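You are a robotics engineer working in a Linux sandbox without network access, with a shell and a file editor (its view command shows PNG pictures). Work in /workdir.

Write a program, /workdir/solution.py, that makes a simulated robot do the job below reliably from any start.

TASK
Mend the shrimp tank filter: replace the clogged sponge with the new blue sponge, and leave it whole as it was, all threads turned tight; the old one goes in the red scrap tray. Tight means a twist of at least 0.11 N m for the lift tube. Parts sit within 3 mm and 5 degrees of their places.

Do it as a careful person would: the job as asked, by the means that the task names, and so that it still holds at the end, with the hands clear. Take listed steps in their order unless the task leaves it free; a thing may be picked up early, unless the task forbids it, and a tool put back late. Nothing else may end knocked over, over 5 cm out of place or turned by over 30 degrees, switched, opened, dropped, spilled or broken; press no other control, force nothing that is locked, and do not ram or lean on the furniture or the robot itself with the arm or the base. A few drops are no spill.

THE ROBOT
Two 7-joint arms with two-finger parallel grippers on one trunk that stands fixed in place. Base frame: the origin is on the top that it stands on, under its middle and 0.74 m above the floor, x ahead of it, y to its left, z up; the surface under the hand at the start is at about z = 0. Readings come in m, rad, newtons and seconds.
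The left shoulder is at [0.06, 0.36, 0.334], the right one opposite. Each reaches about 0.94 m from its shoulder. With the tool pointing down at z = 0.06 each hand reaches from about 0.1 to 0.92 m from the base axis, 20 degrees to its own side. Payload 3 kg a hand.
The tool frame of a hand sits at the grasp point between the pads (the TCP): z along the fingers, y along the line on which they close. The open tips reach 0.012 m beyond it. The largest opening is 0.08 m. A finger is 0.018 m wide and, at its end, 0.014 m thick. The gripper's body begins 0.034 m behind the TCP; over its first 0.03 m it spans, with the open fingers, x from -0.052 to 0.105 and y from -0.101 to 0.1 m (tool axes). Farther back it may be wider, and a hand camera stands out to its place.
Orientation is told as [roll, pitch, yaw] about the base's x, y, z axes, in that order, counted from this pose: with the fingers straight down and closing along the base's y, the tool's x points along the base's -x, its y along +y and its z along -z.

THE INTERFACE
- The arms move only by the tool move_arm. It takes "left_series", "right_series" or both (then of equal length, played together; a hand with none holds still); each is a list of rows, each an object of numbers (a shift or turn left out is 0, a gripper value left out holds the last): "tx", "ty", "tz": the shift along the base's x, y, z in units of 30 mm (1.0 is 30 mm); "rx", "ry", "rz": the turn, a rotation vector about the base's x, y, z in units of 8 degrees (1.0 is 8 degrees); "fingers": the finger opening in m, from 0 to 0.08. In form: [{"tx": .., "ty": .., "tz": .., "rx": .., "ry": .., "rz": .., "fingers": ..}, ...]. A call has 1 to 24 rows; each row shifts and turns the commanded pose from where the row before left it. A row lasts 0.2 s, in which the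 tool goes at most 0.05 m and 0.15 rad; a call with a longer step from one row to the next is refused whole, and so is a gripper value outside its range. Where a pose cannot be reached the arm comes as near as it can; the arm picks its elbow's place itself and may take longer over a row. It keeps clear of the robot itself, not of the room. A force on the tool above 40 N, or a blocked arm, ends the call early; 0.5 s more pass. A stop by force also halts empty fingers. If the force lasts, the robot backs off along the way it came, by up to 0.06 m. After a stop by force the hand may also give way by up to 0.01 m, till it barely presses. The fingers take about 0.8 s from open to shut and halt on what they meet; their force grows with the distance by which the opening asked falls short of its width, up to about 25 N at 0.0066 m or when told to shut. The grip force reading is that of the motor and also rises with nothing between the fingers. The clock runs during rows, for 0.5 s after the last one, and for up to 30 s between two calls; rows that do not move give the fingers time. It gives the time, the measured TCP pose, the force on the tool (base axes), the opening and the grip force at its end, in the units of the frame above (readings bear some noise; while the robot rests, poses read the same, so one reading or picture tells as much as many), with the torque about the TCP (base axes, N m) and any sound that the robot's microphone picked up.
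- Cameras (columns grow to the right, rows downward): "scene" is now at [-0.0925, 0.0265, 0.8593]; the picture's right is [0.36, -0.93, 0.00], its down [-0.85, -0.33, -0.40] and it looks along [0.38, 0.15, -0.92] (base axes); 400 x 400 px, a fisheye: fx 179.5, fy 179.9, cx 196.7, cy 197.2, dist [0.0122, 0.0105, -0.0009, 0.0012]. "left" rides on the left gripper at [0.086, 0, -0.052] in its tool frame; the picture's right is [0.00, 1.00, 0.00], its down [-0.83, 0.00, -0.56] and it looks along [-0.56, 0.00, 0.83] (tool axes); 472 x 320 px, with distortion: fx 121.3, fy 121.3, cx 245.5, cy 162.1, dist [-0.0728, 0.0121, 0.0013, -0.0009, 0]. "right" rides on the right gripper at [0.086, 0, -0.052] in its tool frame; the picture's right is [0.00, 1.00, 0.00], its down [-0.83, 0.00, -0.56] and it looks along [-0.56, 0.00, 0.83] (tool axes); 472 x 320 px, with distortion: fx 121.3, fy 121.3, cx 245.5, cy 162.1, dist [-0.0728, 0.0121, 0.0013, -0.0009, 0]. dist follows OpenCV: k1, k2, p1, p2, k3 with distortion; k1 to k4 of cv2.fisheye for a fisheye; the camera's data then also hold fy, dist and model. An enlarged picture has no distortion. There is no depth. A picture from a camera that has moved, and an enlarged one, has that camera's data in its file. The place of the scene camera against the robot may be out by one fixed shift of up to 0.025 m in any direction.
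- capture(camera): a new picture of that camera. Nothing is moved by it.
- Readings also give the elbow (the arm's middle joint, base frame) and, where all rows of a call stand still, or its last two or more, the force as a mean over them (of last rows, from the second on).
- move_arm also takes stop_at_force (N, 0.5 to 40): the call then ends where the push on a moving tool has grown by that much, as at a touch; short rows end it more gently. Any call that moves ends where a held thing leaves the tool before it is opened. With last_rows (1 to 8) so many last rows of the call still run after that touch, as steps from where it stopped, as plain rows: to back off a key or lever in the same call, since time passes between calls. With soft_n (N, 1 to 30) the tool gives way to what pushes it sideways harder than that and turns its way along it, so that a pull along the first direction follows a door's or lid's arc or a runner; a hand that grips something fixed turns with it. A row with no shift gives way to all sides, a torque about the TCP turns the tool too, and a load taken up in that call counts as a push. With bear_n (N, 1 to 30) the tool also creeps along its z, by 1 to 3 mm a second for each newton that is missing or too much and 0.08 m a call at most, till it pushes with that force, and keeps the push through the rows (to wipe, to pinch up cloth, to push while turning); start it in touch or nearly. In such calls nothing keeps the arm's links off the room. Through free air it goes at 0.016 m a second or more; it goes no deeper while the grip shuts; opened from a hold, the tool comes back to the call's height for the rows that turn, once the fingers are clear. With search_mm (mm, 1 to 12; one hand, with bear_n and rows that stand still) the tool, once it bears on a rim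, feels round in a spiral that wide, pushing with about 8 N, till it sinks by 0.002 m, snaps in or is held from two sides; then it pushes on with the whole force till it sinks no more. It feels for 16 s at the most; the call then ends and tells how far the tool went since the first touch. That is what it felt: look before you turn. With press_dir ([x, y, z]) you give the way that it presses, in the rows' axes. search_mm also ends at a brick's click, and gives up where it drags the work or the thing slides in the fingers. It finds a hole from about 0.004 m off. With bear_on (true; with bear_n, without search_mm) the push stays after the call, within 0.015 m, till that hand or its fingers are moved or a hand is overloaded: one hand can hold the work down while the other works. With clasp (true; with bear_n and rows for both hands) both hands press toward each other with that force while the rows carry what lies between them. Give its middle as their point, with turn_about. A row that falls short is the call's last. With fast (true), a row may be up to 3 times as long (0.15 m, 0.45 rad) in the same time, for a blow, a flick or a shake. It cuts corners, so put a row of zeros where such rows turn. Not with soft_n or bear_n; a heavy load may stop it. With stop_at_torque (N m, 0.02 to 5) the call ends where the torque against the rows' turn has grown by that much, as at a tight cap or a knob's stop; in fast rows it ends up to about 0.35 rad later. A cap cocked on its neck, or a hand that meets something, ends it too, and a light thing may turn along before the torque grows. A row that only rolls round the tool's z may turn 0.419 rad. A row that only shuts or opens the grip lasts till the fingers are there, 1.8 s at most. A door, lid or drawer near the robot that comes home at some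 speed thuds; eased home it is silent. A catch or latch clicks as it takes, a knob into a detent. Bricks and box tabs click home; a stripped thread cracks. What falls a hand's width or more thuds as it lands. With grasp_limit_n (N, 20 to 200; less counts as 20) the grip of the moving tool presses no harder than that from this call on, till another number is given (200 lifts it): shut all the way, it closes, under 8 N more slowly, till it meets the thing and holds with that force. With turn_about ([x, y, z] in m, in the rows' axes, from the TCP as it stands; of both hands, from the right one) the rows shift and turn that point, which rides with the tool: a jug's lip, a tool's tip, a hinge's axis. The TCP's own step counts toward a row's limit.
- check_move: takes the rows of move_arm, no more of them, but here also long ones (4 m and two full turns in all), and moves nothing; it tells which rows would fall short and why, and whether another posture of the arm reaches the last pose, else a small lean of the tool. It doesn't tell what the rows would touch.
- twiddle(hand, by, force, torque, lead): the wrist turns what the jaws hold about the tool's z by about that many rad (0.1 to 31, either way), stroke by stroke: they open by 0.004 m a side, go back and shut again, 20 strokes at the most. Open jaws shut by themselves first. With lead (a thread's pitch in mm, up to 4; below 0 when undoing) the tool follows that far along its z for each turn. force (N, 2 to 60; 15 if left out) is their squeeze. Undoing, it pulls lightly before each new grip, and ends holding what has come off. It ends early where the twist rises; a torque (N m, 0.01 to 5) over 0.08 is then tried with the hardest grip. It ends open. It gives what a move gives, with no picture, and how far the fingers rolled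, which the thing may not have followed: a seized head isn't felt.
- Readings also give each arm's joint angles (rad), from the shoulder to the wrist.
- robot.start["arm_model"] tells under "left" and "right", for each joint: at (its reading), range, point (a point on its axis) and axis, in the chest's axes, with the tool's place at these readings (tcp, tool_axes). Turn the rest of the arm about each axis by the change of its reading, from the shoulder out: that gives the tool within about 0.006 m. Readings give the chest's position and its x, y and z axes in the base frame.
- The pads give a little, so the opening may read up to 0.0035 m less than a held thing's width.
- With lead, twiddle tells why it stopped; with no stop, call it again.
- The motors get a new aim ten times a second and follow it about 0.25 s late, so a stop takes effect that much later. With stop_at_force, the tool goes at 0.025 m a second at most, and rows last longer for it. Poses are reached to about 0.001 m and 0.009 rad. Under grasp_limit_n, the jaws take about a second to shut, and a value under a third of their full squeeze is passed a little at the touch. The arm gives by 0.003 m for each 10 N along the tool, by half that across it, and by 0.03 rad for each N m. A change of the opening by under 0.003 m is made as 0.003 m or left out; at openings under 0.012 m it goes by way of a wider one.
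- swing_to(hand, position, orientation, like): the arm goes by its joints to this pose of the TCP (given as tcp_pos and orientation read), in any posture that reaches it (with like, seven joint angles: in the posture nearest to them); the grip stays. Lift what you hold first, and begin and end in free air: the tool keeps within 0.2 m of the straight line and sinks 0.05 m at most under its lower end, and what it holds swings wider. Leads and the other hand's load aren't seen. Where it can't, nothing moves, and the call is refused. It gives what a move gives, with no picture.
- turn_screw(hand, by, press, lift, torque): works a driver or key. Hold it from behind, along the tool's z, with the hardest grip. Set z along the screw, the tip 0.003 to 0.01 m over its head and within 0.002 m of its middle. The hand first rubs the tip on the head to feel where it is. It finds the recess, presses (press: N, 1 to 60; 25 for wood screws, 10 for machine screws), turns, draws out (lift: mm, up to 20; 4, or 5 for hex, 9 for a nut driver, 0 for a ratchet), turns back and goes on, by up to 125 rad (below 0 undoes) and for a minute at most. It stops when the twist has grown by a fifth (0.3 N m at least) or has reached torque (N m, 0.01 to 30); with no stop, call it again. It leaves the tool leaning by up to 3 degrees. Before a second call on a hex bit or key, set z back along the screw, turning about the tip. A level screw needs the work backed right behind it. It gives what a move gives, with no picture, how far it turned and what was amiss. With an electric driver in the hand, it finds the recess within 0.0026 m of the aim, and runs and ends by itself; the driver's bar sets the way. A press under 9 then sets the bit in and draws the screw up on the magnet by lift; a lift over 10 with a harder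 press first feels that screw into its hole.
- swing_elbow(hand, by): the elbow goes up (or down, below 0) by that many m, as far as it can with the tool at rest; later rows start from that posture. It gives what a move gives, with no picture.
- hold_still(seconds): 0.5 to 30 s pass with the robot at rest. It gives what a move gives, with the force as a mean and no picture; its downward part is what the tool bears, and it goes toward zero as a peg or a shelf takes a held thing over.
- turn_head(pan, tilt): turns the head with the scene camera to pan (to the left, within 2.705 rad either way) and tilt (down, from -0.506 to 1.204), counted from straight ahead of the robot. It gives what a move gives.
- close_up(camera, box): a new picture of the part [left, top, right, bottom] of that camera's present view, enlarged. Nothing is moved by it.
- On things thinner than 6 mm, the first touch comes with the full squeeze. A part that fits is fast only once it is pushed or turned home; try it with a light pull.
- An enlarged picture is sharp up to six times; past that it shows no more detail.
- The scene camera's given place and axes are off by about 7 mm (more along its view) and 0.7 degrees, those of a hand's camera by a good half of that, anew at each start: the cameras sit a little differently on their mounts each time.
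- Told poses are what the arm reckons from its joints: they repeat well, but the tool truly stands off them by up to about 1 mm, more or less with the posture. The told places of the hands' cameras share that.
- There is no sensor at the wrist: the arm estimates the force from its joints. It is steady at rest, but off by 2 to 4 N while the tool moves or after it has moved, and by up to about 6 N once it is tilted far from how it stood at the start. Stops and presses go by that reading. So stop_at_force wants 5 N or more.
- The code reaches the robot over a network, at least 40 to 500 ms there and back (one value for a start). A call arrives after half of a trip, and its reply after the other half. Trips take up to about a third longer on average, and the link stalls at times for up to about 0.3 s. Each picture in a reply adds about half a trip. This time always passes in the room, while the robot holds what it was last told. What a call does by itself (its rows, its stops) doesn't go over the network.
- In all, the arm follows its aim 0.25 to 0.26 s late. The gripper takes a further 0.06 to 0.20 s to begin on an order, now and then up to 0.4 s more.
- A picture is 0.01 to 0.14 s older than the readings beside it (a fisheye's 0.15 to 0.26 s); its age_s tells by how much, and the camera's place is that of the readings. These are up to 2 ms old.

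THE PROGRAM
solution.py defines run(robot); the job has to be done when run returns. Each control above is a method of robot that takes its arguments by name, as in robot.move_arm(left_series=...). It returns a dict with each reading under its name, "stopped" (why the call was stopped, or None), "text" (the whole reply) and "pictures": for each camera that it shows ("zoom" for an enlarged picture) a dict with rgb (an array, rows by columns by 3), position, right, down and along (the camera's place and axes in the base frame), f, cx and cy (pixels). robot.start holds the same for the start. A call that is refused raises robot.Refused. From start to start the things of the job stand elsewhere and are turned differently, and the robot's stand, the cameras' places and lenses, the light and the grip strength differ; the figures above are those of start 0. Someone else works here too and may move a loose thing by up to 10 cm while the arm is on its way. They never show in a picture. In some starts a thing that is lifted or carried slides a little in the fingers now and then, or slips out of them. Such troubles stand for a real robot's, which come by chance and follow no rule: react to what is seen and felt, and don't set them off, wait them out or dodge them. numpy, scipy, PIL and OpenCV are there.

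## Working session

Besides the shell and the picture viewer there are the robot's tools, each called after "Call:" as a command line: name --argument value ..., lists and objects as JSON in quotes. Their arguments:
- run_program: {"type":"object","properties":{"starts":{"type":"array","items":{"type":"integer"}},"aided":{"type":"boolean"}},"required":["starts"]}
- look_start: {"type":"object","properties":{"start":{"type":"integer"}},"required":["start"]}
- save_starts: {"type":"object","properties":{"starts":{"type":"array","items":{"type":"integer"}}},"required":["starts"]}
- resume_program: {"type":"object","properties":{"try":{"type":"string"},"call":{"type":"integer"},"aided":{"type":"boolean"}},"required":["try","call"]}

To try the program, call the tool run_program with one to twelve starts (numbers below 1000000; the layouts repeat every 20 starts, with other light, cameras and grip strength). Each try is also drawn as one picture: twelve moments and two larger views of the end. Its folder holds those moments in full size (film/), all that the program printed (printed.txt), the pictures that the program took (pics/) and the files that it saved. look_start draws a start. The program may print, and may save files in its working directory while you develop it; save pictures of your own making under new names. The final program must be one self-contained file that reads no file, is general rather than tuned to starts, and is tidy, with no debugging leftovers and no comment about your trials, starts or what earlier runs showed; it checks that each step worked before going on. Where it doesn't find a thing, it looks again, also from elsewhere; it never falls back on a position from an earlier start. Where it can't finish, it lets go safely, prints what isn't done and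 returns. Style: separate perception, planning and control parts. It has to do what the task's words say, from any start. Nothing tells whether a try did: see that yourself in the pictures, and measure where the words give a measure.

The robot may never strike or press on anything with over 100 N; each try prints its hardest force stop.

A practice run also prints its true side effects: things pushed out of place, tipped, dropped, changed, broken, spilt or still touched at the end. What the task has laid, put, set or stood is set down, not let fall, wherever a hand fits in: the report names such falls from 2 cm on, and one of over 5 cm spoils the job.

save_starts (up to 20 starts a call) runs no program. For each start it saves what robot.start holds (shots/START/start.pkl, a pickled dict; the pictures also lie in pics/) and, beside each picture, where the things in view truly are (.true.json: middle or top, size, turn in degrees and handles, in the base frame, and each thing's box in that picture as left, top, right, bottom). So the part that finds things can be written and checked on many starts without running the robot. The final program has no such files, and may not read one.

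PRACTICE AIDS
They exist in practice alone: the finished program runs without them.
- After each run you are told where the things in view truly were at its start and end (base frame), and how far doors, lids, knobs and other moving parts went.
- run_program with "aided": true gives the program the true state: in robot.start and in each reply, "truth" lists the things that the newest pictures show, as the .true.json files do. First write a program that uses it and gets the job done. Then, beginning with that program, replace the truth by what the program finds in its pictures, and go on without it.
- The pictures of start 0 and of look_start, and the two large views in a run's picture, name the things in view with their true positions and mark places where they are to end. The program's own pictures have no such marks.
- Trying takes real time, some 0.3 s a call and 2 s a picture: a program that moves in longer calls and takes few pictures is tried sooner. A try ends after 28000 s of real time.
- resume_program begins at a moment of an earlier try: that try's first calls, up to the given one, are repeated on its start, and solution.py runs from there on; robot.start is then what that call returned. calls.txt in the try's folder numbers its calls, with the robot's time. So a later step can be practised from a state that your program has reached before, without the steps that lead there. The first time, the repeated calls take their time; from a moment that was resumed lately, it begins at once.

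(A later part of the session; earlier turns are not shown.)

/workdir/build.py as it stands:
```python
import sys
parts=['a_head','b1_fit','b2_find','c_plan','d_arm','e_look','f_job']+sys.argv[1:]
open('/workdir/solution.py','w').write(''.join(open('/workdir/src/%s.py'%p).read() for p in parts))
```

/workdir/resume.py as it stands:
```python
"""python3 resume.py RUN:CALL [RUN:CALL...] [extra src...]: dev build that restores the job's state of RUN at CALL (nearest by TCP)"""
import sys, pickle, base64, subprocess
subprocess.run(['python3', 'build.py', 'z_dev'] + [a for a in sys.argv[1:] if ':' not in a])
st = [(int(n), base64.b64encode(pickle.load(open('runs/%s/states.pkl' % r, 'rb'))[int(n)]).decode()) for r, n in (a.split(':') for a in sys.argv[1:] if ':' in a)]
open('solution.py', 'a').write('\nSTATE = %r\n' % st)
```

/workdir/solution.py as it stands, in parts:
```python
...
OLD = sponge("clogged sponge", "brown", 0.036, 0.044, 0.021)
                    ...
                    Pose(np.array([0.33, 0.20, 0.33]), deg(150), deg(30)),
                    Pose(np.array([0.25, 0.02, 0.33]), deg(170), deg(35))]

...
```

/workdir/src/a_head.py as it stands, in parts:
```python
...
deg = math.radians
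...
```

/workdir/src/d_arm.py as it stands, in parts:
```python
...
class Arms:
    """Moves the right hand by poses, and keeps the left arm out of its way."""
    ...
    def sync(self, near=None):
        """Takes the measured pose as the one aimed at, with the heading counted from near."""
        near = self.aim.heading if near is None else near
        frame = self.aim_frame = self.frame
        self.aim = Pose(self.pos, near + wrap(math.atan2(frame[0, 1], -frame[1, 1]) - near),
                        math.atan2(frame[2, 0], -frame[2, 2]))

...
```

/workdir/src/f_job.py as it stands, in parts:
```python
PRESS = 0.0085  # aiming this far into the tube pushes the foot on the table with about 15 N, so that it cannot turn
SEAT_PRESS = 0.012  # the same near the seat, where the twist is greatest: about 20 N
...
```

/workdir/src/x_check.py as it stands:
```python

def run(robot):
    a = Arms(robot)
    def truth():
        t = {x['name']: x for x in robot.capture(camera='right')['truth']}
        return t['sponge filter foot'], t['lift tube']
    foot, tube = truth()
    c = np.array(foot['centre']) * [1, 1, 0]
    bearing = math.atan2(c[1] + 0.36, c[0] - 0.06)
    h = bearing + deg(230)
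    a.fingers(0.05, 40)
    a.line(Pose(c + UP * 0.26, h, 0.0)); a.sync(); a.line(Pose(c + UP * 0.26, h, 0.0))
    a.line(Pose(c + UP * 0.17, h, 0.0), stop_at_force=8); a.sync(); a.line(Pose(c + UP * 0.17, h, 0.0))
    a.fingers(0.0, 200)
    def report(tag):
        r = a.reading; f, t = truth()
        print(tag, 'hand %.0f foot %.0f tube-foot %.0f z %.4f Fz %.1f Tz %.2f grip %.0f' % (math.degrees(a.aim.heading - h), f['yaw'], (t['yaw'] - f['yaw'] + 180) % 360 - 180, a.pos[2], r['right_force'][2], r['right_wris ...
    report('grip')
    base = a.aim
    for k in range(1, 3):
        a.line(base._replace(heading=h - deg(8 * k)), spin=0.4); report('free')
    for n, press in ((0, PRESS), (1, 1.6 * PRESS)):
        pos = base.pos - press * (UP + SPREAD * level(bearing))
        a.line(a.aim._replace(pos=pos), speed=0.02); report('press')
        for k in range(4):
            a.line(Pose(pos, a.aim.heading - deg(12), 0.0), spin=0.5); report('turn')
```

```bash
cd /workdir
python3 - <<'E'
s=open('/workdir/src/x_check.py').read()
s=s.replace("def run(robot):\n    a = Arms(robot)\n","dev_run = run\ndef run(robot):\n    dev_run(robot)\n    a = Arms(robot); a.reading = robot.hold_still(seconds=0.5); a.sync(math.pi); a.limit = 0\n")
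s=s.replace("range(1, 3)","range(1, 1)").replace("((0, PRESS), (1, 1.6 * PRESS))","((0, PRESS),)").replace("for k in range(4):","for k in range(3):").replace("deg(12), 0.0), spin","deg(18), 0.0), spin")
s=s.replace("print(tag, 'hand %.0f foot","print('hand %.0f foot").replace("report('press')","None")
open('/workdir/src/x_after.py','w').write(s)
E
grep '== mount lift' runs/045_start84/trace.txt; N=$(grep '== mount lift' runs/045_start84/trace.txt | tail -1 | awk '{print $1}'); python3 resume.py 050_start95:423 045_start84:$N x_after
```

```text
 410  497.8 == mount lift tube
```

Call:
resume_program --try "050_start95" --call 423 --aided true

```text
start 95: the program ran to its end; ended at 602 s after 133 calls; force stops 0; side effects: filter tube is still touched; picture: runs/052_start95/film.png
truly, at the start (base frame, m): sponge filter foot middle [0.371, 0.3, 0.068], turned -90.0 degrees; filter stone basket middle [0.371, 0.3, 0.032], turned -90.0 degrees; blue sponge middle [0.233, 0.159, 0.018], turned 28.0 degrees; white sponge middle [0.371, 0.3, 0.093], turned -90.0 degrees; filter top plate middle [0.371, 0.3, 0.114], turned -90.0 degrees; lift tube middle [0.371, 0.3, 0.157], turned -90.0 degrees; clogged sponge middle [0.371, 0.3, 0.062], turned -90.0 degrees; filter scrap top [0.516, 0.166, 0.004], turned -26.0 degrees; sponge filter leaflet middle [0.475, 0.505, 0.133], turned -46.0 degrees; red scrap tray middle [0.516, 0.166, 0.015], turned -26.0 degrees
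truly, at the end (base frame, m): sponge filter foot middle [0.371, 0.297, 0.068], turned -98.0 degrees; filter stone basket middle [0.371, 0.297, 0.032], turned -98.0 degrees; blue sponge middle [0.371, 0.298, 0.062], turned -110.0 degrees; white sponge middle [0.371, 0.298, 0.093], turned -110.0 degrees; filter top plate middle [0.37, 0.298, 0.113], turned -110.0 degrees; lift tube middle [0.371, 0.297, 0.156], turned -46.0 degrees; clogged sponge middle [0.534, 0.155, 0.022], turned -89.0 degrees; filter scrap top [0.516, 0.166, 0.004], turned -26.0 degrees; sponge filter leaflet middle [0.475, 0.505, 0.133], turned -46.0 degrees; red scrap tray middle [0.516, 0.166, 0.015], turned -26.0 degrees
undone [] | 
hand 0 foot -94 tube-foot 52 z 0.1698 Fz 0.6 Tz -0.01 grip 23 
hand -18 foot -95 tube-foot 53 z 0.1691 Fz 9.2 Tz 0.15 grip 23 
hand -36 foot -96 tube-foot 52 z 0.1686 Fz 9.5 Tz -0.08 grip 23 
hand -54 foot -98 tube-foot 52 z 0.1676 Fz 10.0 Tz 0.03 grip 23
```

```bash
cd /workdir && python3 build.py && awk 'length>120' solution.py | wc -l && python3 -c "import solution" && cp solution.py solution_053.py
grep -n "SEAT_PRESS\|^PRESS\|^SPREAD" solution.py
```

```text
0
1335:PRESS = 0.0085  # aiming this far into the tube pushes the foot on the table with about 15 N, so that it cannot turn
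1336:SEAT_PRESS = 0.012  # the same near the seat, where the twist is greatest: about 20 N
1337:SPREAD = 0.28  # the share of that by which the pushing arm strays outward
1556:            press = PRESS / 2 if world.hold else PRESS if world.tube_rise > 0.002 else SEAT_PRESS
```

Call:
run_program --starts '[112,115,103,100,101,104,106,111,116,118]'

```text
start 112: the program ran to its end; ended at 539 s after 473 calls; force stops 0; side effects: none; picture: runs/053_start112/film.png
truly, at the start (base frame, m): sponge filter foot middle [0.339, 0.285, 0.068], turned -52.0 degrees; filter stone basket middle [0.339, 0.285, 0.032], turned -52.0 degrees; blue sponge middle [0.33, 0.056, 0.018], turned -66.0 degrees; white sponge middle [0.339, 0.285, 0.093], turned -52.0 degrees; filter top plate middle [0.339, 0.285, 0.114], turned -52.0 degrees; lift tube middle [0.339, 0.285, 0.157], turned -52.0 degrees; clogged sponge middle [0.339, 0.285, 0.062], turned -52.0 degrees; filter scrap top [0.556, 0.073, 0.004], turned -36.0 degrees; sponge filter leaflet middle [0.526, 0.391, 0.133], turned -46.0 degrees; red scrap tray middle [0.556, 0.073, 0.015], turned -36.0 degrees
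truly, at the end (base frame, m): sponge filter foot middle [0.337, 0.279, 0.068], turned -57.0 degrees; filter stone basket middle [0.337, 0.279, 0.032], turned -57.0 degrees; blue sponge middle [0.338, 0.279, 0.062], turned -125.0 degrees; white sponge middle [0.338, 0.279, 0.093], turned -12.0 degrees; filter top plate middle [0.338, 0.279, 0.114], turned -38.0 degrees; lift tube middle [0.337, 0.279, 0.157], turned -130.0 degrees; clogged sponge middle [0.546, 0.064, 0.022], turned -1.0 degrees; filter scrap top [0.555, 0.073, 0.004], turned -36.0 degrees; red scrap tray middle [0.555, 0.073, 0.015], turned -36.0 degrees; sponge filter leaflet middle [0.526, 0.391, 0.133], turned -46.0 degrees
The filter is mended and the clogged sponge is in the scrap tray.

start 115: the program ran to its end; ended at 639 s after 557 calls; force stops 0; side effects: none; picture: runs/053_start115/film.png
truly, at the start (base frame, m): sponge filter foot middle [0.371, 0.3, 0.068], turned -90.0 degrees; filter stone basket middle [0.371, 0.3, 0.032], turned -90.0 degrees; blue sponge middle [0.233, 0.159, 0.018], turned 28.0 degrees; white sponge middle [0.371, 0.3, 0.093], turned -90.0 degrees; filter top plate middle [0.371, 0.3, 0.114], turned -90.0 degrees; lift tube middle [0.371, 0.3, 0.157], turned -90.0 degrees; clogged sponge middle [0.371, 0.3, 0.062], turned -90.0 degrees; filter scrap top [0.516, 0.166, 0.004], turned -26.0 degrees; sponge filter leaflet middle [0.475, 0.505, 0.133], turned -46.0 degrees; red scrap tray middle [0.516, 0.166, 0.015], turned -26.0 degrees
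truly, at the end (base frame, m): sponge filter foot middle [0.37, 0.295, 0.068], turned -86.0 degrees; filter stone basket middle [0.37, 0.296, 0.032], turned -85.0 degrees; blue sponge middle [0.37, 0.295, 0.062], turned -96.0 degrees; white sponge middle [0.369, 0.294, 0.093], turned -86.0 degrees; filter top plate middle [0.369, 0.294, 0.114], turned -99.0 degrees; lift tube middle [0.37, 0.295, 0.157], turned -90.0 degrees; clogged sponge middle [0.498, 0.174, 0.022], turned -105.0 degrees; filter scrap top [0.516, 0.165, 0.004], turned -27.0 degrees; red scrap tray middle [0.516, 0.165, 0.015], turned -27.0 degrees
Setback: the clogged sponge clings to the stem.
The filter is mended and the clogged sponge is in the scrap tray.

start 103: the program ran to its end; ended at 678 s after 587 calls; force stops 0; side effects: none; picture: runs/053_start103/film.png
truly, at the start (base frame, m): sponge filter foot middle [0.347, 0.3, 0.068], turned -76.0 degrees; filter stone basket middle [0.347, 0.3, 0.032], turned -76.0 degrees; blue sponge middle [0.194, 0.241, 0.018], turned -136.0 degrees; white sponge middle [0.347, 0.3, 0.093], turned -76.0 degrees; filter top plate middle [0.347, 0.3, 0.114], turned -76.0 degrees; lift tube middle [0.347, 0.3, 0.157], turned -76.0 degrees; clogged sponge middle [0.347, 0.3, 0.062], turned -76.0 degrees; filter scrap top [0.364, 0.056, 0.004], turned 11.0 degrees; sponge filter leaflet middle [0.441, 0.497, 0.133], turned -45.0 degrees; red scrap tray middle [0.364, 0.056, 0.015], turned 11.0 degrees
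truly, at the end (base frame, m): sponge filter foot middle [0.345, 0.297, 0.068], turned -80.0 degrees; filter stone basket middle [0.345, 0.298, 0.032], turned -79.0 degrees; blue sponge middle [0.345, 0.297, 0.062], turned -134.0 degrees; white sponge middle [0.345, 0.298, 0.093], turned -38.0 degrees; filter top plate middle [0.345, 0.297, 0.114], turned -78.0 degrees; lift tube middle [0.345, 0.297, 0.157], turned 177.0 degrees; clogged sponge middle [0.364, 0.055, 0.022], turned -110.0 degrees; filter scrap top [0.364, 0.056, 0.004], turned 11.0 degrees; red scrap tray middle [0.364, 0.056, 0.015], turned 11.0 degrees
Setback: the white sponge has slipped from the hand.
Setback: the clogged sponge has slipped from the hand.
The filter is mended and the clogged sponge is in the scrap tray.

start 100: the program ran to its end; ended at 574 s after 501 calls; force stops 0; side effects: none; picture: runs/053_start100/film.png
truly, at the start (base frame, m): sponge filter foot middle [0.201, 0.237, 0.068], turned 25.0 degrees; filter stone basket middle [0.201, 0.237, 0.032], turned 25.0 degrees; blue sponge middle [0.133, 0.1, 0.018], turned 23.0 degrees; white sponge middle [0.201, 0.237, 0.093], turned 25.0 degrees; filter top plate middle [0.201, 0.237, 0.114], turned 25.0 degrees; lift tube middle [0.201, 0.237, 0.157], turned 25.0 degrees; clogged sponge middle [0.201, 0.237, 0.062], turned 25.0 degrees; filter scrap top [0.315, 0.014, 0.004], turned -9.0 degrees; sponge filter leaflet middle [0.329, 0.453, 0.133], turned -43.0 degrees; red scrap tray middle [0.315, 0.014, 0.015], turned -9.0 degrees
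truly, at the end (base frame, m): sponge filter foot middle [0.198, 0.235, 0.068], turned 19.0 degrees; filter stone basket middle [0.198, 0.235, 0.032], turned 20.0 degrees; blue sponge middle [0.197, 0.235, 0.062], turned 19.0 degrees; white sponge middle [0.198, 0.236, 0.093], turned 19.0 degrees; filter top plate middle [0.197, 0.235, 0.114], turned 21.0 degrees; lift tube middle [0.198, 0.235, 0.157], turned 14.0 degrees; clogged sponge middle [0.311, 0.001, 0.022], turned -18.0 degrees; filter scrap top [0.315, 0.014, 0.004], turned -9.0 degrees; red scrap tray middle [0.315, 0.014, 0.015], turned -9.0 degrees; sponge filter leaflet middle [0.329, 0.453, 0.133], turned -43.0 degrees
The filter is mended and the clogged sponge is in the scrap tray.

start 101: the program ran to its end; ended at 639 s after 502 calls; force stops 0; side effects: none; picture: runs/053_start101/film.png
truly, at the start (base frame, m): sponge filter foot middle [0.251, 0.137, 0.068], turned -27.0 degrees; filter stone basket middle [0.251, 0.137, 0.032], turned -27.0 degrees; blue sponge middle [0.431, 0.164, 0.018], turned 122.0 degrees; filter top plate middle [0.251, 0.137, 0.114], turned -27.0 degrees; lift tube middle [0.251, 0.137, 0.157], turned -27.0 degrees; clogged sponge middle [0.251, 0.137, 0.062], turned -27.0 degrees; filter scrap top [0.411, -0.089, 0.004], turned -163.0 degrees; sponge filter leaflet middle [0.489, 0.331, 0.133], turned -47.0 degrees; red scrap tray middle [0.411, -0.089, 0.015], turned -163.0 degrees
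truly, at the end (base frame, m): sponge filter foot middle [0.252, 0.135, 0.068], turned -14.0 degrees; filter stone basket middle [0.251, 0.134, 0.032], turned -14.0 degrees; blue sponge middle [0.251, 0.135, 0.062], turned -108.0 degrees; white sponge middle [0.252, 0.135, 0.093], turned -42.0 degrees; filter top plate middle [0.252, 0.135, 0.114], turned -16.0 degrees; lift tube middle [0.252, 0.135, 0.157], turned 11.0 degrees; clogged sponge middle [0.408, -0.087, 0.022], turned -61.0 degrees; filter scrap top [0.41, -0.088, 0.004], turned -163.0 degrees; sponge filter leaflet middle [0.489, 0.331, 0.133], turned -47.0 degrees; red scrap tray middle [0.41, -0.088, 0.015], turned -163.0 degrees
The filter is mended and the clogged sponge is in the scrap tray.

start 104: the program ran to its end; ended at 560 s after 498 calls; force stops 0; side effects: none; picture: runs/053_start104/film.png
truly, at the start (base frame, m): sponge filter foot middle [0.293, 0.216, 0.068], turned -38.0 degrees; filter stone basket middle [0.293, 0.216, 0.032], turned -38.0 degrees; blue sponge middle [0.533, 0.074, 0.018], turned -41.0 degrees; white sponge middle [0.293, 0.216, 0.093], turned -38.0 degrees; filter top plate middle [0.293, 0.216, 0.114], turned -38.0 degrees; lift tube middle [0.293, 0.216, 0.157], turned -38.0 degrees; clogged sponge middle [0.293, 0.216, 0.062], turned -38.0 degrees; filter scrap top [0.6, -0.061, 0.004], turned -61.0 degrees; sponge filter leaflet middle [0.52, 0.353, 0.133], turned -42.0 degrees; red scrap tray middle [0.6, -0.061, 0.015], turned -61.0 degrees
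truly, at the end (base frame, m): sponge filter foot middle [0.292, 0.214, 0.068], turned -41.0 degrees; filter stone basket middle [0.292, 0.213, 0.032], turned -41.0 degrees; blue sponge middle [0.292, 0.214, 0.062], turned 119.0 degrees; white sponge middle [0.292, 0.214, 0.093], turned -31.0 degrees; filter top plate middle [0.292, 0.214, 0.114], turned -39.0 degrees; lift tube middle [0.292, 0.214, 0.157], turned -111.0 degrees; clogged sponge middle [0.601, -0.062, 0.022], turned -48.0 degrees; filter scrap top [0.602, -0.062, 0.004], turned -61.0 degrees; sponge filter leaflet middle [0.52, 0.353, 0.133], turned -42.0 degrees; red scrap tray middle [0.602, -0.062, 0.015], turned -61.0 degrees
The filter is mended and the clogged sponge is in the scrap tray.

start 106: the program ran to its end; ended at 554 s after 480 calls; force stops 0; side effects: none; picture: runs/053_start106/film.png
truly, at the start (base frame, m): sponge filter foot middle [0.17, 0.21, 0.068], turned 22.0 degrees; filter stone basket middle [0.17, 0.21, 0.032], turned 22.0 degrees; blue sponge middle [0.266, 0.066, 0.018], turned 84.0 degrees; white sponge middle [0.17, 0.21, 0.093], turned 22.0 degrees; filter top plate middle [0.17, 0.21, 0.114], turned 22.0 degrees; lift tube middle [0.17, 0.21, 0.157], turned 22.0 degrees; clogged sponge middle [0.17, 0.21, 0.062], turned 22.0 degrees; filter scrap top [0.41, -0.043, 0.004], turned -46.0 degrees; sponge filter leaflet middle [0.262, 0.446, 0.133], turned -56.0 degrees; red scrap tray middle [0.41, -0.043, 0.015], turned -46.0 degrees
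truly, at the end (base frame, m): sponge filter foot middle [0.168, 0.205, 0.068], turned 23.0 degrees; filter stone basket middle [0.168, 0.204, 0.032], turned 23.0 degrees; blue sponge middle [0.168, 0.205, 0.062], turned 94.0 degrees; white sponge middle [0.168, 0.206, 0.093], turned 26.0 degrees; filter top plate middle [0.168, 0.205, 0.114], turned 13.0 degrees; lift tube middle [0.168, 0.205, 0.157], turned 33.0 degrees; clogged sponge middle [0.409, -0.044, 0.022], turned 8.0 degrees; filter scrap top [0.408, -0.041, 0.004], turned -46.0 degrees; red scrap tray middle [0.408, -0.041, 0.015], turned -46.0 degrees; sponge filter leaflet middle [0.262, 0.446, 0.133], turned -56.0 degrees
The filter is mended and the clogged sponge is in the scrap tray.

start 111: the program ran to its end; ended at 579 s after 491 calls; force stops 0; side effects: none; picture: runs/053_start111/film.png
truly, at the start (base frame, m): sponge filter foot middle [0.251, 0.334, 0.068], turned -82.0 degrees; filter stone basket middle [0.251, 0.334, 0.032], turned -82.0 degrees; blue sponge middle [0.413, 0.115, 0.018], turned -44.0 degrees; white sponge middle [0.251, 0.334, 0.093], turned -82.0 degrees; filter top plate middle [0.251, 0.334, 0.114], turned -82.0 degrees; lift tube middle [0.251, 0.334, 0.157], turned -82.0 degrees; clogged sponge middle [0.251, 0.334, 0.062], turned -82.0 degrees; filter scrap top [0.392, -0.063, 0.004], turned 8.0 degrees; sponge filter leaflet middle [0.466, 0.429, 0.133], turned -49.0 degrees; red scrap tray middle [0.392, -0.063, 0.015], turned 8.0 degrees
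truly, at the end (base frame, m): sponge filter foot middle [0.254, 0.327, 0.068], turned -86.0 degrees; filter stone basket middle [0.254, 0.327, 0.032], turned -86.0 degrees; blue sponge middle [0.254, 0.327, 0.062], turned 174.0 degrees; white sponge middle [0.253, 0.327, 0.093], turned -92.0 degrees; filter top plate middle [0.254, 0.327, 0.114], turned -84.0 degrees; lift tube middle [0.254, 0.327, 0.157], turned -150.0 degrees; clogged sponge middle [0.389, -0.062, 0.022], turned -136.0 degrees; filter scrap top [0.392, -0.059, 0.004], turned 8.0 degrees; red scrap tray middle [0.392, -0.059, 0.015], turned 8.0 degrees; sponge filter leaflet middle [0.466, 0.429, 0.133], turned -49.0 degrees
The filter is mended and the clogged sponge is in the scrap tray.

start 116: the program ran to its end; ended at 753 s after 682 calls; force stops 0; side effects: none; picture: runs/053_start116/film.png
truly, at the start (base frame, m): sponge filter foot middle [0.196, 0.266, 0.068], turned -75.0 degrees; filter stone basket middle [0.196, 0.266, 0.032], turned -75.0 degrees; blue sponge middle [0.258, 0.12, 0.018], turned 140.0 degrees; white sponge middle [0.196, 0.266, 0.093], turned -75.0 degrees; filter top plate middle [0.196, 0.266, 0.114], turned -75.0 degrees; lift tube middle [0.196, 0.266, 0.157], turned -75.0 degrees; clogged sponge middle [0.196, 0.266, 0.062], turned -75.0 degrees; filter scrap top [0.435, 0.015, 0.004], turned -28.0 degrees; sponge filter leaflet middle [0.371, 0.442, 0.133], turned -50.0 degrees; red scrap tray middle [0.435, 0.015, 0.015], turned -28.0 degrees
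truly, at the end (base frame, m): sponge filter foot middle [0.195, 0.261, 0.068], turned -79.0 degrees; filter stone basket middle [0.195, 0.262, 0.032], turned -79.0 degrees; blue sponge middle [0.194, 0.261, 0.062], turned 130.0 degrees; white sponge middle [0.196, 0.262, 0.093], turned -60.0 degrees; filter top plate middle [0.195, 0.261, 0.114], turned -55.0 degrees; lift tube middle [0.195, 0.261, 0.157], turned -40.0 degrees; clogged sponge middle [0.435, 0.015, 0.022], turned -69.0 degrees; filter scrap top [0.436, 0.015, 0.004], turned -28.0 degrees; red scrap tray middle [0.436, 0.015, 0.015], turned -28.0 degrees; sponge filter leaflet middle [0.371, 0.442, 0.133], turned -50.0 degrees
Setback: the filter is not where it was.
The filter is mended and the clogged sponge is in the scrap tray.

start 118: the program ran to its end; ended at 566 s after 487 calls; force stops 0; side effects: none; picture: runs/053_start118/film.png
truly, at the start (base frame, m): sponge filter foot middle [0.228, 0.222, 0.068], turned -20.0 degrees; filter stone basket middle [0.228, 0.222, 0.032], turned -20.0 degrees; blue sponge middle [0.419, 0.076, 0.018], turned 13.0 degrees; white sponge middle [0.228, 0.222, 0.093], turned -20.0 degrees; filter top plate middle [0.228, 0.222, 0.114], turned -20.0 degrees; lift tube middle [0.228, 0.222, 0.157], turned -20.0 degrees; clogged sponge middle [0.228, 0.222, 0.062], turned -20.0 degrees; filter scrap top [0.452, -0.106, 0.004], turned -30.0 degrees; sponge filter leaflet middle [0.476, 0.36, 0.133], turned -41.0 degrees; red scrap tray middle [0.452, -0.106, 0.015], turned -30.0 degrees
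truly, at the end (base frame, m): sponge filter foot middle [0.223, 0.222, 0.068], turned -14.0 degrees; filter stone basket middle [0.223, 0.222, 0.032], turned -14.0 degrees; blue sponge middle [0.223, 0.223, 0.062], turned -45.0 degrees; white sponge middle [0.223, 0.222, 0.093], turned -24.0 degrees; filter top plate middle [0.223, 0.222, 0.114], turned -19.0 degrees; lift tube middle [0.223, 0.222, 0.157], turned -37.0 degrees; clogged sponge middle [0.448, -0.105, 0.022], turned 76.0 degrees; filter scrap top [0.452, -0.106, 0.004], turned -30.0 degrees; sponge filter leaflet middle [0.476, 0.36, 0.133], turned -41.0 degrees; red scrap tray middle [0.452, -0.106, 0.015], turned -30.0 degrees
The filter is mended and the clogged sponge is in the scrap tray.
```

```bash
cd /workdir
python3 - <<'E'
s=open('/workdir/src/x_check.py').read()
s=s.replace("deg(230)","deg(170)").replace("range(1, 3)","range(1, 2)").replace("((0, PRESS), (1, 1.6 * PRESS))","((0, PRESS),)").replace("for k in range(4):","for k in range(3):").replace("deg(12), 0.0), spin","deg(17), 0.0), spin").replace("report('press')","None")
open('/workdir/src/x_check.py','w').write(s)
E
python3 build.py x_check; for s in 101 106 100 115 118 116; do tail -1 runs/053_start$s/calls.txt; done
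```

```text
502 639.0 s close_up
480 553.5 s close_up
501 573.9 s close_up
557 638.9 s close_up
487 565.8 s close_up
682 753.2 s close_up
```

Call:
resume_program --try "053_start101" --call 500 --aided true

```text
start 101: the program ran to its end; ended at 660 s after 17 calls; force stops 0; side effects: filter tube is still touched; picture: runs/054_start101/film.png
truly, at the start (base frame, m): sponge filter foot middle [0.251, 0.137, 0.068], turned -27.0 degrees; filter stone basket middle [0.251, 0.137, 0.032], turned -27.0 degrees; blue sponge middle [0.431, 0.164, 0.018], turned 122.0 degrees; filter top plate middle [0.251, 0.137, 0.114], turned -27.0 degrees; lift tube middle [0.251, 0.137, 0.157], turned -27.0 degrees; clogged sponge middle [0.251, 0.137, 0.062], turned -27.0 degrees; filter scrap top [0.411, -0.089, 0.004], turned -163.0 degrees; sponge filter leaflet middle [0.489, 0.331, 0.133], turned -47.0 degrees; red scrap tray middle [0.411, -0.089, 0.015], turned -163.0 degrees
truly, at the end (base frame, m): sponge filter foot middle [0.252, 0.134, 0.068], turned -24.0 degrees; filter stone basket middle [0.252, 0.134, 0.032], turned -24.0 degrees; blue sponge middle [0.252, 0.135, 0.062], turned -118.0 degrees; white sponge middle [0.252, 0.134, 0.092], turned -51.0 degrees; filter top plate middle [0.252, 0.134, 0.113], turned -26.0 degrees; lift tube middle [0.252, 0.134, 0.156], turned -2.0 degrees; clogged sponge middle [0.408, -0.087, 0.022], turned -61.0 degrees; filter scrap top [0.41, -0.088, 0.004], turned -163.0 degrees; sponge filter leaflet middle [0.489, 0.331, 0.133], turned -47.0 degrees; red scrap tray middle [0.41, -0.088, 0.015], turned -163.0 degrees
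grip hand 0 foot -14 tube-foot 25 z 0.1702 Fz -0.4 Tz -0.02 grip 23 
free hand -8 foot -22 tube-foot 25 z 0.1702 Fz 1.1 Tz 0.18 grip 22 
turn hand -25 foot -22 tube-foot 23 z 0.1685 Fz 14.4 Tz 0.27 grip 23 
turn hand -42 foot -24 tube-foot 22 z 0.1673 Fz 10.7 Tz 0.05 grip 23 
turn hand -59 foot -24 tube-foot 22 z 0.1667 Fz 10.0 Tz 0.40 grip 23
```

Call:
resume_program --try "053_start106" --call 478 --aided true

```text
start 106: the program ran to its end; ended at 573 s after 17 calls; force stops 0; side effects: filter tube is still touched; picture: runs/055_start106/film.png
truly, at the start (base frame, m): sponge filter foot middle [0.17, 0.21, 0.068], turned 22.0 degrees; filter stone basket middle [0.17, 0.21, 0.032], turned 22.0 degrees; blue sponge middle [0.266, 0.066, 0.018], turned 84.0 degrees; white sponge middle [0.17, 0.21, 0.093], turned 22.0 degrees; filter top plate middle [0.17, 0.21, 0.114], turned 22.0 degrees; lift tube middle [0.17, 0.21, 0.157], turned 22.0 degrees; clogged sponge middle [0.17, 0.21, 0.062], turned 22.0 degrees; filter scrap top [0.41, -0.043, 0.004], turned -46.0 degrees; sponge filter leaflet middle [0.262, 0.446, 0.133], turned -56.0 degrees; red scrap tray middle [0.41, -0.043, 0.015], turned -46.0 degrees
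truly, at the end (base frame, m): sponge filter foot middle [0.169, 0.204, 0.068], turned 13.0 degrees; filter stone basket middle [0.169, 0.203, 0.032], turned 13.0 degrees; blue sponge middle [0.169, 0.204, 0.062], turned 83.0 degrees; white sponge middle [0.169, 0.205, 0.092], turned 16.0 degrees; filter top plate middle [0.169, 0.204, 0.113], turned 2.0 degrees; lift tube middle [0.169, 0.204, 0.156], turned 23.0 degrees; clogged sponge middle [0.409, -0.044, 0.022], turned 8.0 degrees; filter scrap top [0.408, -0.041, 0.004], turned -46.0 degrees; sponge filter leaflet middle [0.262, 0.446, 0.133], turned -56.0 degrees; red scrap tray middle [0.408, -0.041, 0.015], turned -46.0 degrees
grip hand 0 foot 23 tube-foot 11 z 0.1699 Fz 0.6 Tz -0.04 grip 26 
free hand -8 foot 15 tube-foot 11 z 0.1698 Fz -1.7 Tz 0.00 grip 26 
turn hand -25 foot 15 tube-foot 11 z 0.1679 Fz 11.9 Tz 0.33 grip 26 
turn hand -42 foot 15 tube-foot 10 z 0.1671 Fz 8.9 Tz 0.26 grip 26 
turn hand -59 foot 13 tube-foot 10 z 0.1670 Fz 7.0 Tz 0.20 grip 26
```

Call:
resume_program --try "053_start100" --call 499 --aided true

```text
start 100: the program ran to its end; ended at 592 s after 17 calls; force stops 0; side effects: filter tube is still touched; picture: runs/056_start100/film.png
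truly, at the start (base frame, m): sponge filter foot middle [0.201, 0.237, 0.068], turned 25.0 degrees; filter stone basket middle [0.201, 0.237, 0.032], turned 25.0 degrees; blue sponge middle [0.133, 0.1, 0.018], turned 23.0 degrees; white sponge middle [0.201, 0.237, 0.093], turned 25.0 degrees; filter top plate middle [0.201, 0.237, 0.114], turned 25.0 degrees; lift tube middle [0.201, 0.237, 0.157], turned 25.0 degrees; clogged sponge middle [0.201, 0.237, 0.062], turned 25.0 degrees; filter scrap top [0.315, 0.014, 0.004], turned -9.0 degrees; sponge filter leaflet middle [0.329, 0.453, 0.133], turned -43.0 degrees; red scrap tray middle [0.315, 0.014, 0.015], turned -9.0 degrees
truly, at the end (base frame, m): sponge filter foot middle [0.199, 0.235, 0.068], turned 8.0 degrees; filter stone basket middle [0.198, 0.235, 0.032], turned 9.0 degrees; blue sponge middle [0.198, 0.235, 0.062], turned 8.0 degrees; white sponge middle [0.199, 0.235, 0.092], turned 8.0 degrees; filter top plate middle [0.199, 0.236, 0.113], turned 10.0 degrees; lift tube middle [0.199, 0.235, 0.156], turned 3.0 degrees; clogged sponge middle [0.311, 0.001, 0.022], turned -18.0 degrees; filter scrap top [0.315, 0.014, 0.004], turned -9.0 degrees; sponge filter leaflet middle [0.329, 0.453, 0.133], turned -43.0 degrees; red scrap tray middle [0.315, 0.014, 0.015], turned -9.0 degrees
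grip hand 0 foot 19 tube-foot -5 z 0.1696 Fz 0.6 Tz 0.05 grip 29 
free hand -8 foot 11 tube-foot -5 z 0.1696 Fz 1.6 Tz 0.01 grip 29 
turn hand -25 foot 11 tube-foot -5 z 0.1687 Fz 12.4 Tz 0.22 grip 29 
turn hand -42 foot 11 tube-foot -5 z 0.1679 Fz 11.9 Tz 0.38 grip 29 
turn hand -59 foot 8 tube-foot -5 z 0.1675 Fz 10.5 Tz 0.39 grip 28
```

```bash
cd /workdir && python3 build.py x_check
```

```text
(no output)
```

Call:
resume_program --try "053_start115" --call 555 --aided true

```text
start 115: the program ran to its end; ended at 657 s after 17 calls; force stops 0; side effects: filter tube is still touched; picture: runs/057_start115/film.png
truly, at the start (base frame, m): sponge filter foot middle [0.371, 0.3, 0.068], turned -90.0 degrees; filter stone basket middle [0.371, 0.3, 0.032], turned -90.0 degrees; blue sponge middle [0.233, 0.159, 0.018], turned 28.0 degrees; white sponge middle [0.371, 0.3, 0.093], turned -90.0 degrees; filter top plate middle [0.371, 0.3, 0.114], turned -90.0 degrees; lift tube middle [0.371, 0.3, 0.157], turned -90.0 degrees; clogged sponge middle [0.371, 0.3, 0.062], turned -90.0 degrees; filter scrap top [0.516, 0.166, 0.004], turned -26.0 degrees; sponge filter leaflet middle [0.475, 0.505, 0.133], turned -46.0 degrees; red scrap tray middle [0.516, 0.166, 0.015], turned -26.0 degrees
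truly, at the end (base frame, m): sponge filter foot middle [0.369, 0.294, 0.068], turned -121.0 degrees; filter stone basket middle [0.37, 0.294, 0.032], turned -121.0 degrees; blue sponge middle [0.369, 0.294, 0.062], turned -131.0 degrees; white sponge middle [0.368, 0.294, 0.092], turned -121.0 degrees; filter top plate middle [0.368, 0.294, 0.113], turned -134.0 degrees; lift tube middle [0.369, 0.294, 0.156], turned -125.0 degrees; clogged sponge middle [0.498, 0.174, 0.022], turned -105.0 degrees; filter scrap top [0.516, 0.165, 0.004], turned -27.0 degrees; sponge filter leaflet middle [0.475, 0.505, 0.133], turned -46.0 degrees; red scrap tray middle [0.516, 0.165, 0.015], turned -27.0 degrees
grip hand 0 foot -86 tube-foot -4 z 0.1706 Fz 0.3 Tz 0.06 grip 38 
free hand -8 foot -93 tube-foot -5 z 0.1703 Fz 4.3 Tz -0.21 grip 38 
turn hand -25 foot -105 tube-foot -5 z 0.1695 Fz 11.6 Tz 0.51 grip 38 
turn hand -42 foot -106 tube-foot -4 z 0.1692 Fz 12.0 Tz 0.45 grip 38 
turn hand -59 foot -121 tube-foot -4 z 0.1690 Fz 10.3 Tz 0.48 grip 38
```

Call:
resume_program --try "053_start118" --call 485 --aided true

```text
start 118: the program ran to its end; ended at 585 s after 17 calls; force stops 0; side effects: filter tube is still touched; picture: runs/058_start118/film.png
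truly, at the start (base frame, m): sponge filter foot middle [0.228, 0.222, 0.068], turned -20.0 degrees; filter stone basket middle [0.228, 0.222, 0.032], turned -20.0 degrees; blue sponge middle [0.419, 0.076, 0.018], turned 13.0 degrees; white sponge middle [0.228, 0.222, 0.093], turned -20.0 degrees; filter top plate middle [0.228, 0.222, 0.114], turned -20.0 degrees; lift tube middle [0.228, 0.222, 0.157], turned -20.0 degrees; clogged sponge middle [0.228, 0.222, 0.062], turned -20.0 degrees; filter scrap top [0.452, -0.106, 0.004], turned -30.0 degrees; sponge filter leaflet middle [0.476, 0.36, 0.133], turned -41.0 degrees; red scrap tray middle [0.452, -0.106, 0.015], turned -30.0 degrees
truly, at the end (base frame, m): sponge filter foot middle [0.226, 0.222, 0.068], turned -48.0 degrees; filter stone basket middle [0.226, 0.222, 0.032], turned -47.0 degrees; blue sponge middle [0.226, 0.222, 0.062], turned -78.0 degrees; white sponge middle [0.226, 0.222, 0.092], turned -58.0 degrees; filter top plate middle [0.226, 0.222, 0.113], turned -53.0 degrees; lift tube middle [0.226, 0.222, 0.156], turned -71.0 degrees; clogged sponge middle [0.448, -0.105, 0.022], turned 76.0 degrees; filter scrap top [0.452, -0.106, 0.004], turned -30.0 degrees; sponge filter leaflet middle [0.476, 0.36, 0.133], turned -41.0 degrees; red scrap tray middle [0.452, -0.106, 0.015], turned -30.0 degrees
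grip hand 0 foot -14 tube-foot -23 z 0.1691 Fz 0.2 Tz 0.26 grip 42 
free hand -8 foot -22 tube-foot -23 z 0.1692 Fz 1.4 Tz 0.22 grip 42 
turn hand -25 foot -33 tube-foot -24 z 0.1681 Fz 10.2 Tz 0.45 grip 42 
turn hand -42 foot -45 tube-foot -23 z 0.1680 Fz 8.9 Tz 0.48 grip 42 
turn hand -59 foot -48 tube-foot -23 z 0.1675 Fz 7.6 Tz 0.36 grip 42
```

Call:
resume_program --try "053_start116" --call 680 --aided true

```text
start 116: the program ran to its end; ended at 769 s after 17 calls; force stops 0; side effects: none; picture: runs/059_start116/film.png
truly, at the start (base frame, m): sponge filter foot middle [0.196, 0.266, 0.068], turned -75.0 degrees; filter stone basket middle [0.196, 0.266, 0.032], turned -75.0 degrees; blue sponge middle [0.258, 0.12, 0.018], turned 140.0 degrees; white sponge middle [0.196, 0.266, 0.093], turned -75.0 degrees; filter top plate middle [0.196, 0.266, 0.114], turned -75.0 degrees; lift tube middle [0.196, 0.266, 0.157], turned -75.0 degrees; clogged sponge middle [0.196, 0.266, 0.062], turned -75.0 degrees; filter scrap top [0.435, 0.015, 0.004], turned -28.0 degrees; sponge filter leaflet middle [0.371, 0.442, 0.133], turned -50.0 degrees; red scrap tray middle [0.435, 0.015, 0.015], turned -28.0 degrees
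truly, at the end (base frame, m): sponge filter foot middle [0.195, 0.261, 0.068], turned -79.0 degrees; filter stone basket middle [0.195, 0.262, 0.032], turned -79.0 degrees; blue sponge middle [0.194, 0.261, 0.062], turned 130.0 degrees; white sponge middle [0.196, 0.262, 0.093], turned -60.0 degrees; filter top plate middle [0.195, 0.261, 0.114], turned -55.0 degrees; lift tube middle [0.195, 0.261, 0.157], turned -40.0 degrees; clogged sponge middle [0.435, 0.015, 0.022], turned -69.0 degrees; filter scrap top [0.436, 0.015, 0.004], turned -28.0 degrees; sponge filter leaflet middle [0.371, 0.442, 0.133], turned -50.0 degrees; red scrap tray middle [0.436, 0.015, 0.015], turned -28.0 degrees
grip hand 0 foot -79 tube-foot 39 z 0.2612 Fz 1.0 Tz -0.06 grip 27 
free hand -8 foot -79 tube-foot 39 z 0.2612 Fz 1.9 Tz -0.07 grip 27 
turn hand -25 foot -79 tube-foot 39 z 0.2528 Fz 0.9 Tz 0.04 grip 27 
turn hand -42 foot -79 tube-foot 39 z 0.2527 Fz 1.0 Tz 0.02 grip 27 
turn hand -59 foot -79 tube-foot 39 z 0.2527 Fz 0.9 Tz 0.03 grip 27
```

```bash
cd /workdir && python3 build.py && cmp solution.py solution_053.py && echo "final restored"
```

```text
final restored
```

```bash
cd /workdir && cmp solution.py solution_053.py && echo same && wc -l solution.py && ls && cat t_wides.py && cat t_pics.py && cat src/x_check.py && cat build.py
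```

```text
same
1923 solution.py
a.txt
b.txt
build.py
dev.py
devv.py
e1.py
e2.py
e3.py
e4.py
ed.py
ends_041.png
ik_study.py
kin.py
lib0.py
m.png
mont.py
ortho.py
pics
resume.py
runs
shots
solution.py
solution_041.py
solution_049.py
solution_053.py
src
src_bak_ctx6
src_bak_ctx7
src_bak_ctx8
src_bak_ctx9
start0
summ.py
t_46.py
t_92.py
t_a.py
t_b.py
t_bord.py
t_cal.py
t_col.py
t_conv.py
t_dims.py
t_dims2.py
t_find.py
t_fit.py
t_held.py
t_leaf.py
t_leaf2.py
t_leaf3.py
t_map.py
t_pics.py
t_plan2.py
t_plan3.py
t_rims.py
t_stall.py
t_take.py
t_tray.py
t_tray2.py
t_wides.py
tr.sh
v
wides.png
import glob,cv2,numpy as np,os,sys
run=sys.argv[1]; rows=[]
for s in sys.argv[2:]:
    f=[x for x in sorted(glob.glob(f'runs/{run}_start{s}/pics/*_right.png')) if int(os.path.basename(x)[:3])>100]
    ims=[]
    for x in f:
        t=cv2.resize(cv2.imread(x)[10:260,70:420],(210,150),interpolation=cv2.INTER_AREA); cv2.putText(t,s+':'+os.path.basename(x)[:3],(3,146),0,0.5,(0,255,255),1); ims.append(t)
    while len(ims)%7: ims.append(np.zeros_like(ims[0]))
    rows+=[np.hstack(ims[i:i+7]) for i in range(0,len(ims),7)]
cv2.imwrite('wides.png',np.vstack(rows))
import glob,cv2,numpy as np,os,sys
run,a,b=sys.argv[1],int(sys.argv[2]),int(sys.argv[3]); per=int(sys.argv[4]) if len(sys.argv)>4 else 6
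w=1260//per; h=int(w*320/472); ims=[]
for x in sorted(glob.glob(f'runs/{run}/pics/*.png')):
    n=int(os.path.basename(x).split('_')[0])
    if a<=n<=b:
        t=cv2.resize(cv2.imread(x),(w,h),interpolation=cv2.INTER_AREA); cv2.putText(t,str(n),(3,14),0,0.5,(0,0,255),1); ims.append(t)
while len(ims)%per: ims.append(np.zeros_like(ims[0]))
cv2.imwrite('wides.png',np.vstack([np.hstack(ims[i:i+per]) for i in range(0,len(ims),per)])); print(len(ims))


def run(robot):
    a = Arms(robot)
    def truth():
        t = {x['name']: x for x in robot.capture(camera='right')['truth']}
        return t['sponge filter foot'], t['lift tube']
    foot, tube = truth()
    c = np.array(foot['centre']) * [1, 1, 0]
    bearing = math.atan2(c[1] + 0.36, c[0] - 0.06)
    h = bearing + deg(170)
    a.fingers(0.05, 40)
    a.line(Pose(c + UP * 0.26, h, 0.0)); a.sync(); a.line(Pose(c + UP * 0.26, h, 0.0))
    a.line(Pose(c + UP * 0.17, h, 0.0), stop_at_force=8); a.sync(); a.line(Pose(c + UP * 0.17, h, 0.0))
    a.fingers(0.0, 200)
    def report(tag):
        r = a.reading; f, t = truth()
        print(tag, 'hand %.0f foot %.0f tube-foot %.0f z %.4f Fz %.1f Tz %.2f grip %.0f' % (math.degrees(a.aim.heading - h), f['yaw'], (t['yaw'] - f['yaw'] + 180) % 360 - 180, a.pos[2], r['right_force'][2], r['right_wrist_torque'][2], a.squeeze), [l for l in r['text'].splitlines() if 'sound' in l.lower() or 'crack' in l][:1] or '')
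    report('grip')
    base = a.aim
    for k in range(1, 2):
        a.line(base._replace(heading=h - deg(8 * k)), spin=0.4); report('free')
    for n, press in ((0, PRESS),):
        pos = base.pos - press * (UP + SPREAD * level(bearing))
        a.line(a.aim._replace(pos=pos), speed=0.02); None
        for k in range(3):
            a.line(Pose(pos, a.aim.heading - deg(17), 0.0), spin=0.5); report('turn')
import sys
parts=['a_head','b1_fit','b2_find','c_plan','d_arm','e_look','f_job']+sys.argv[1:]
open('/workdir/solution.py','w').write(''.join(open('/workdir/src/%s.py'%p).read() for p in parts))
```

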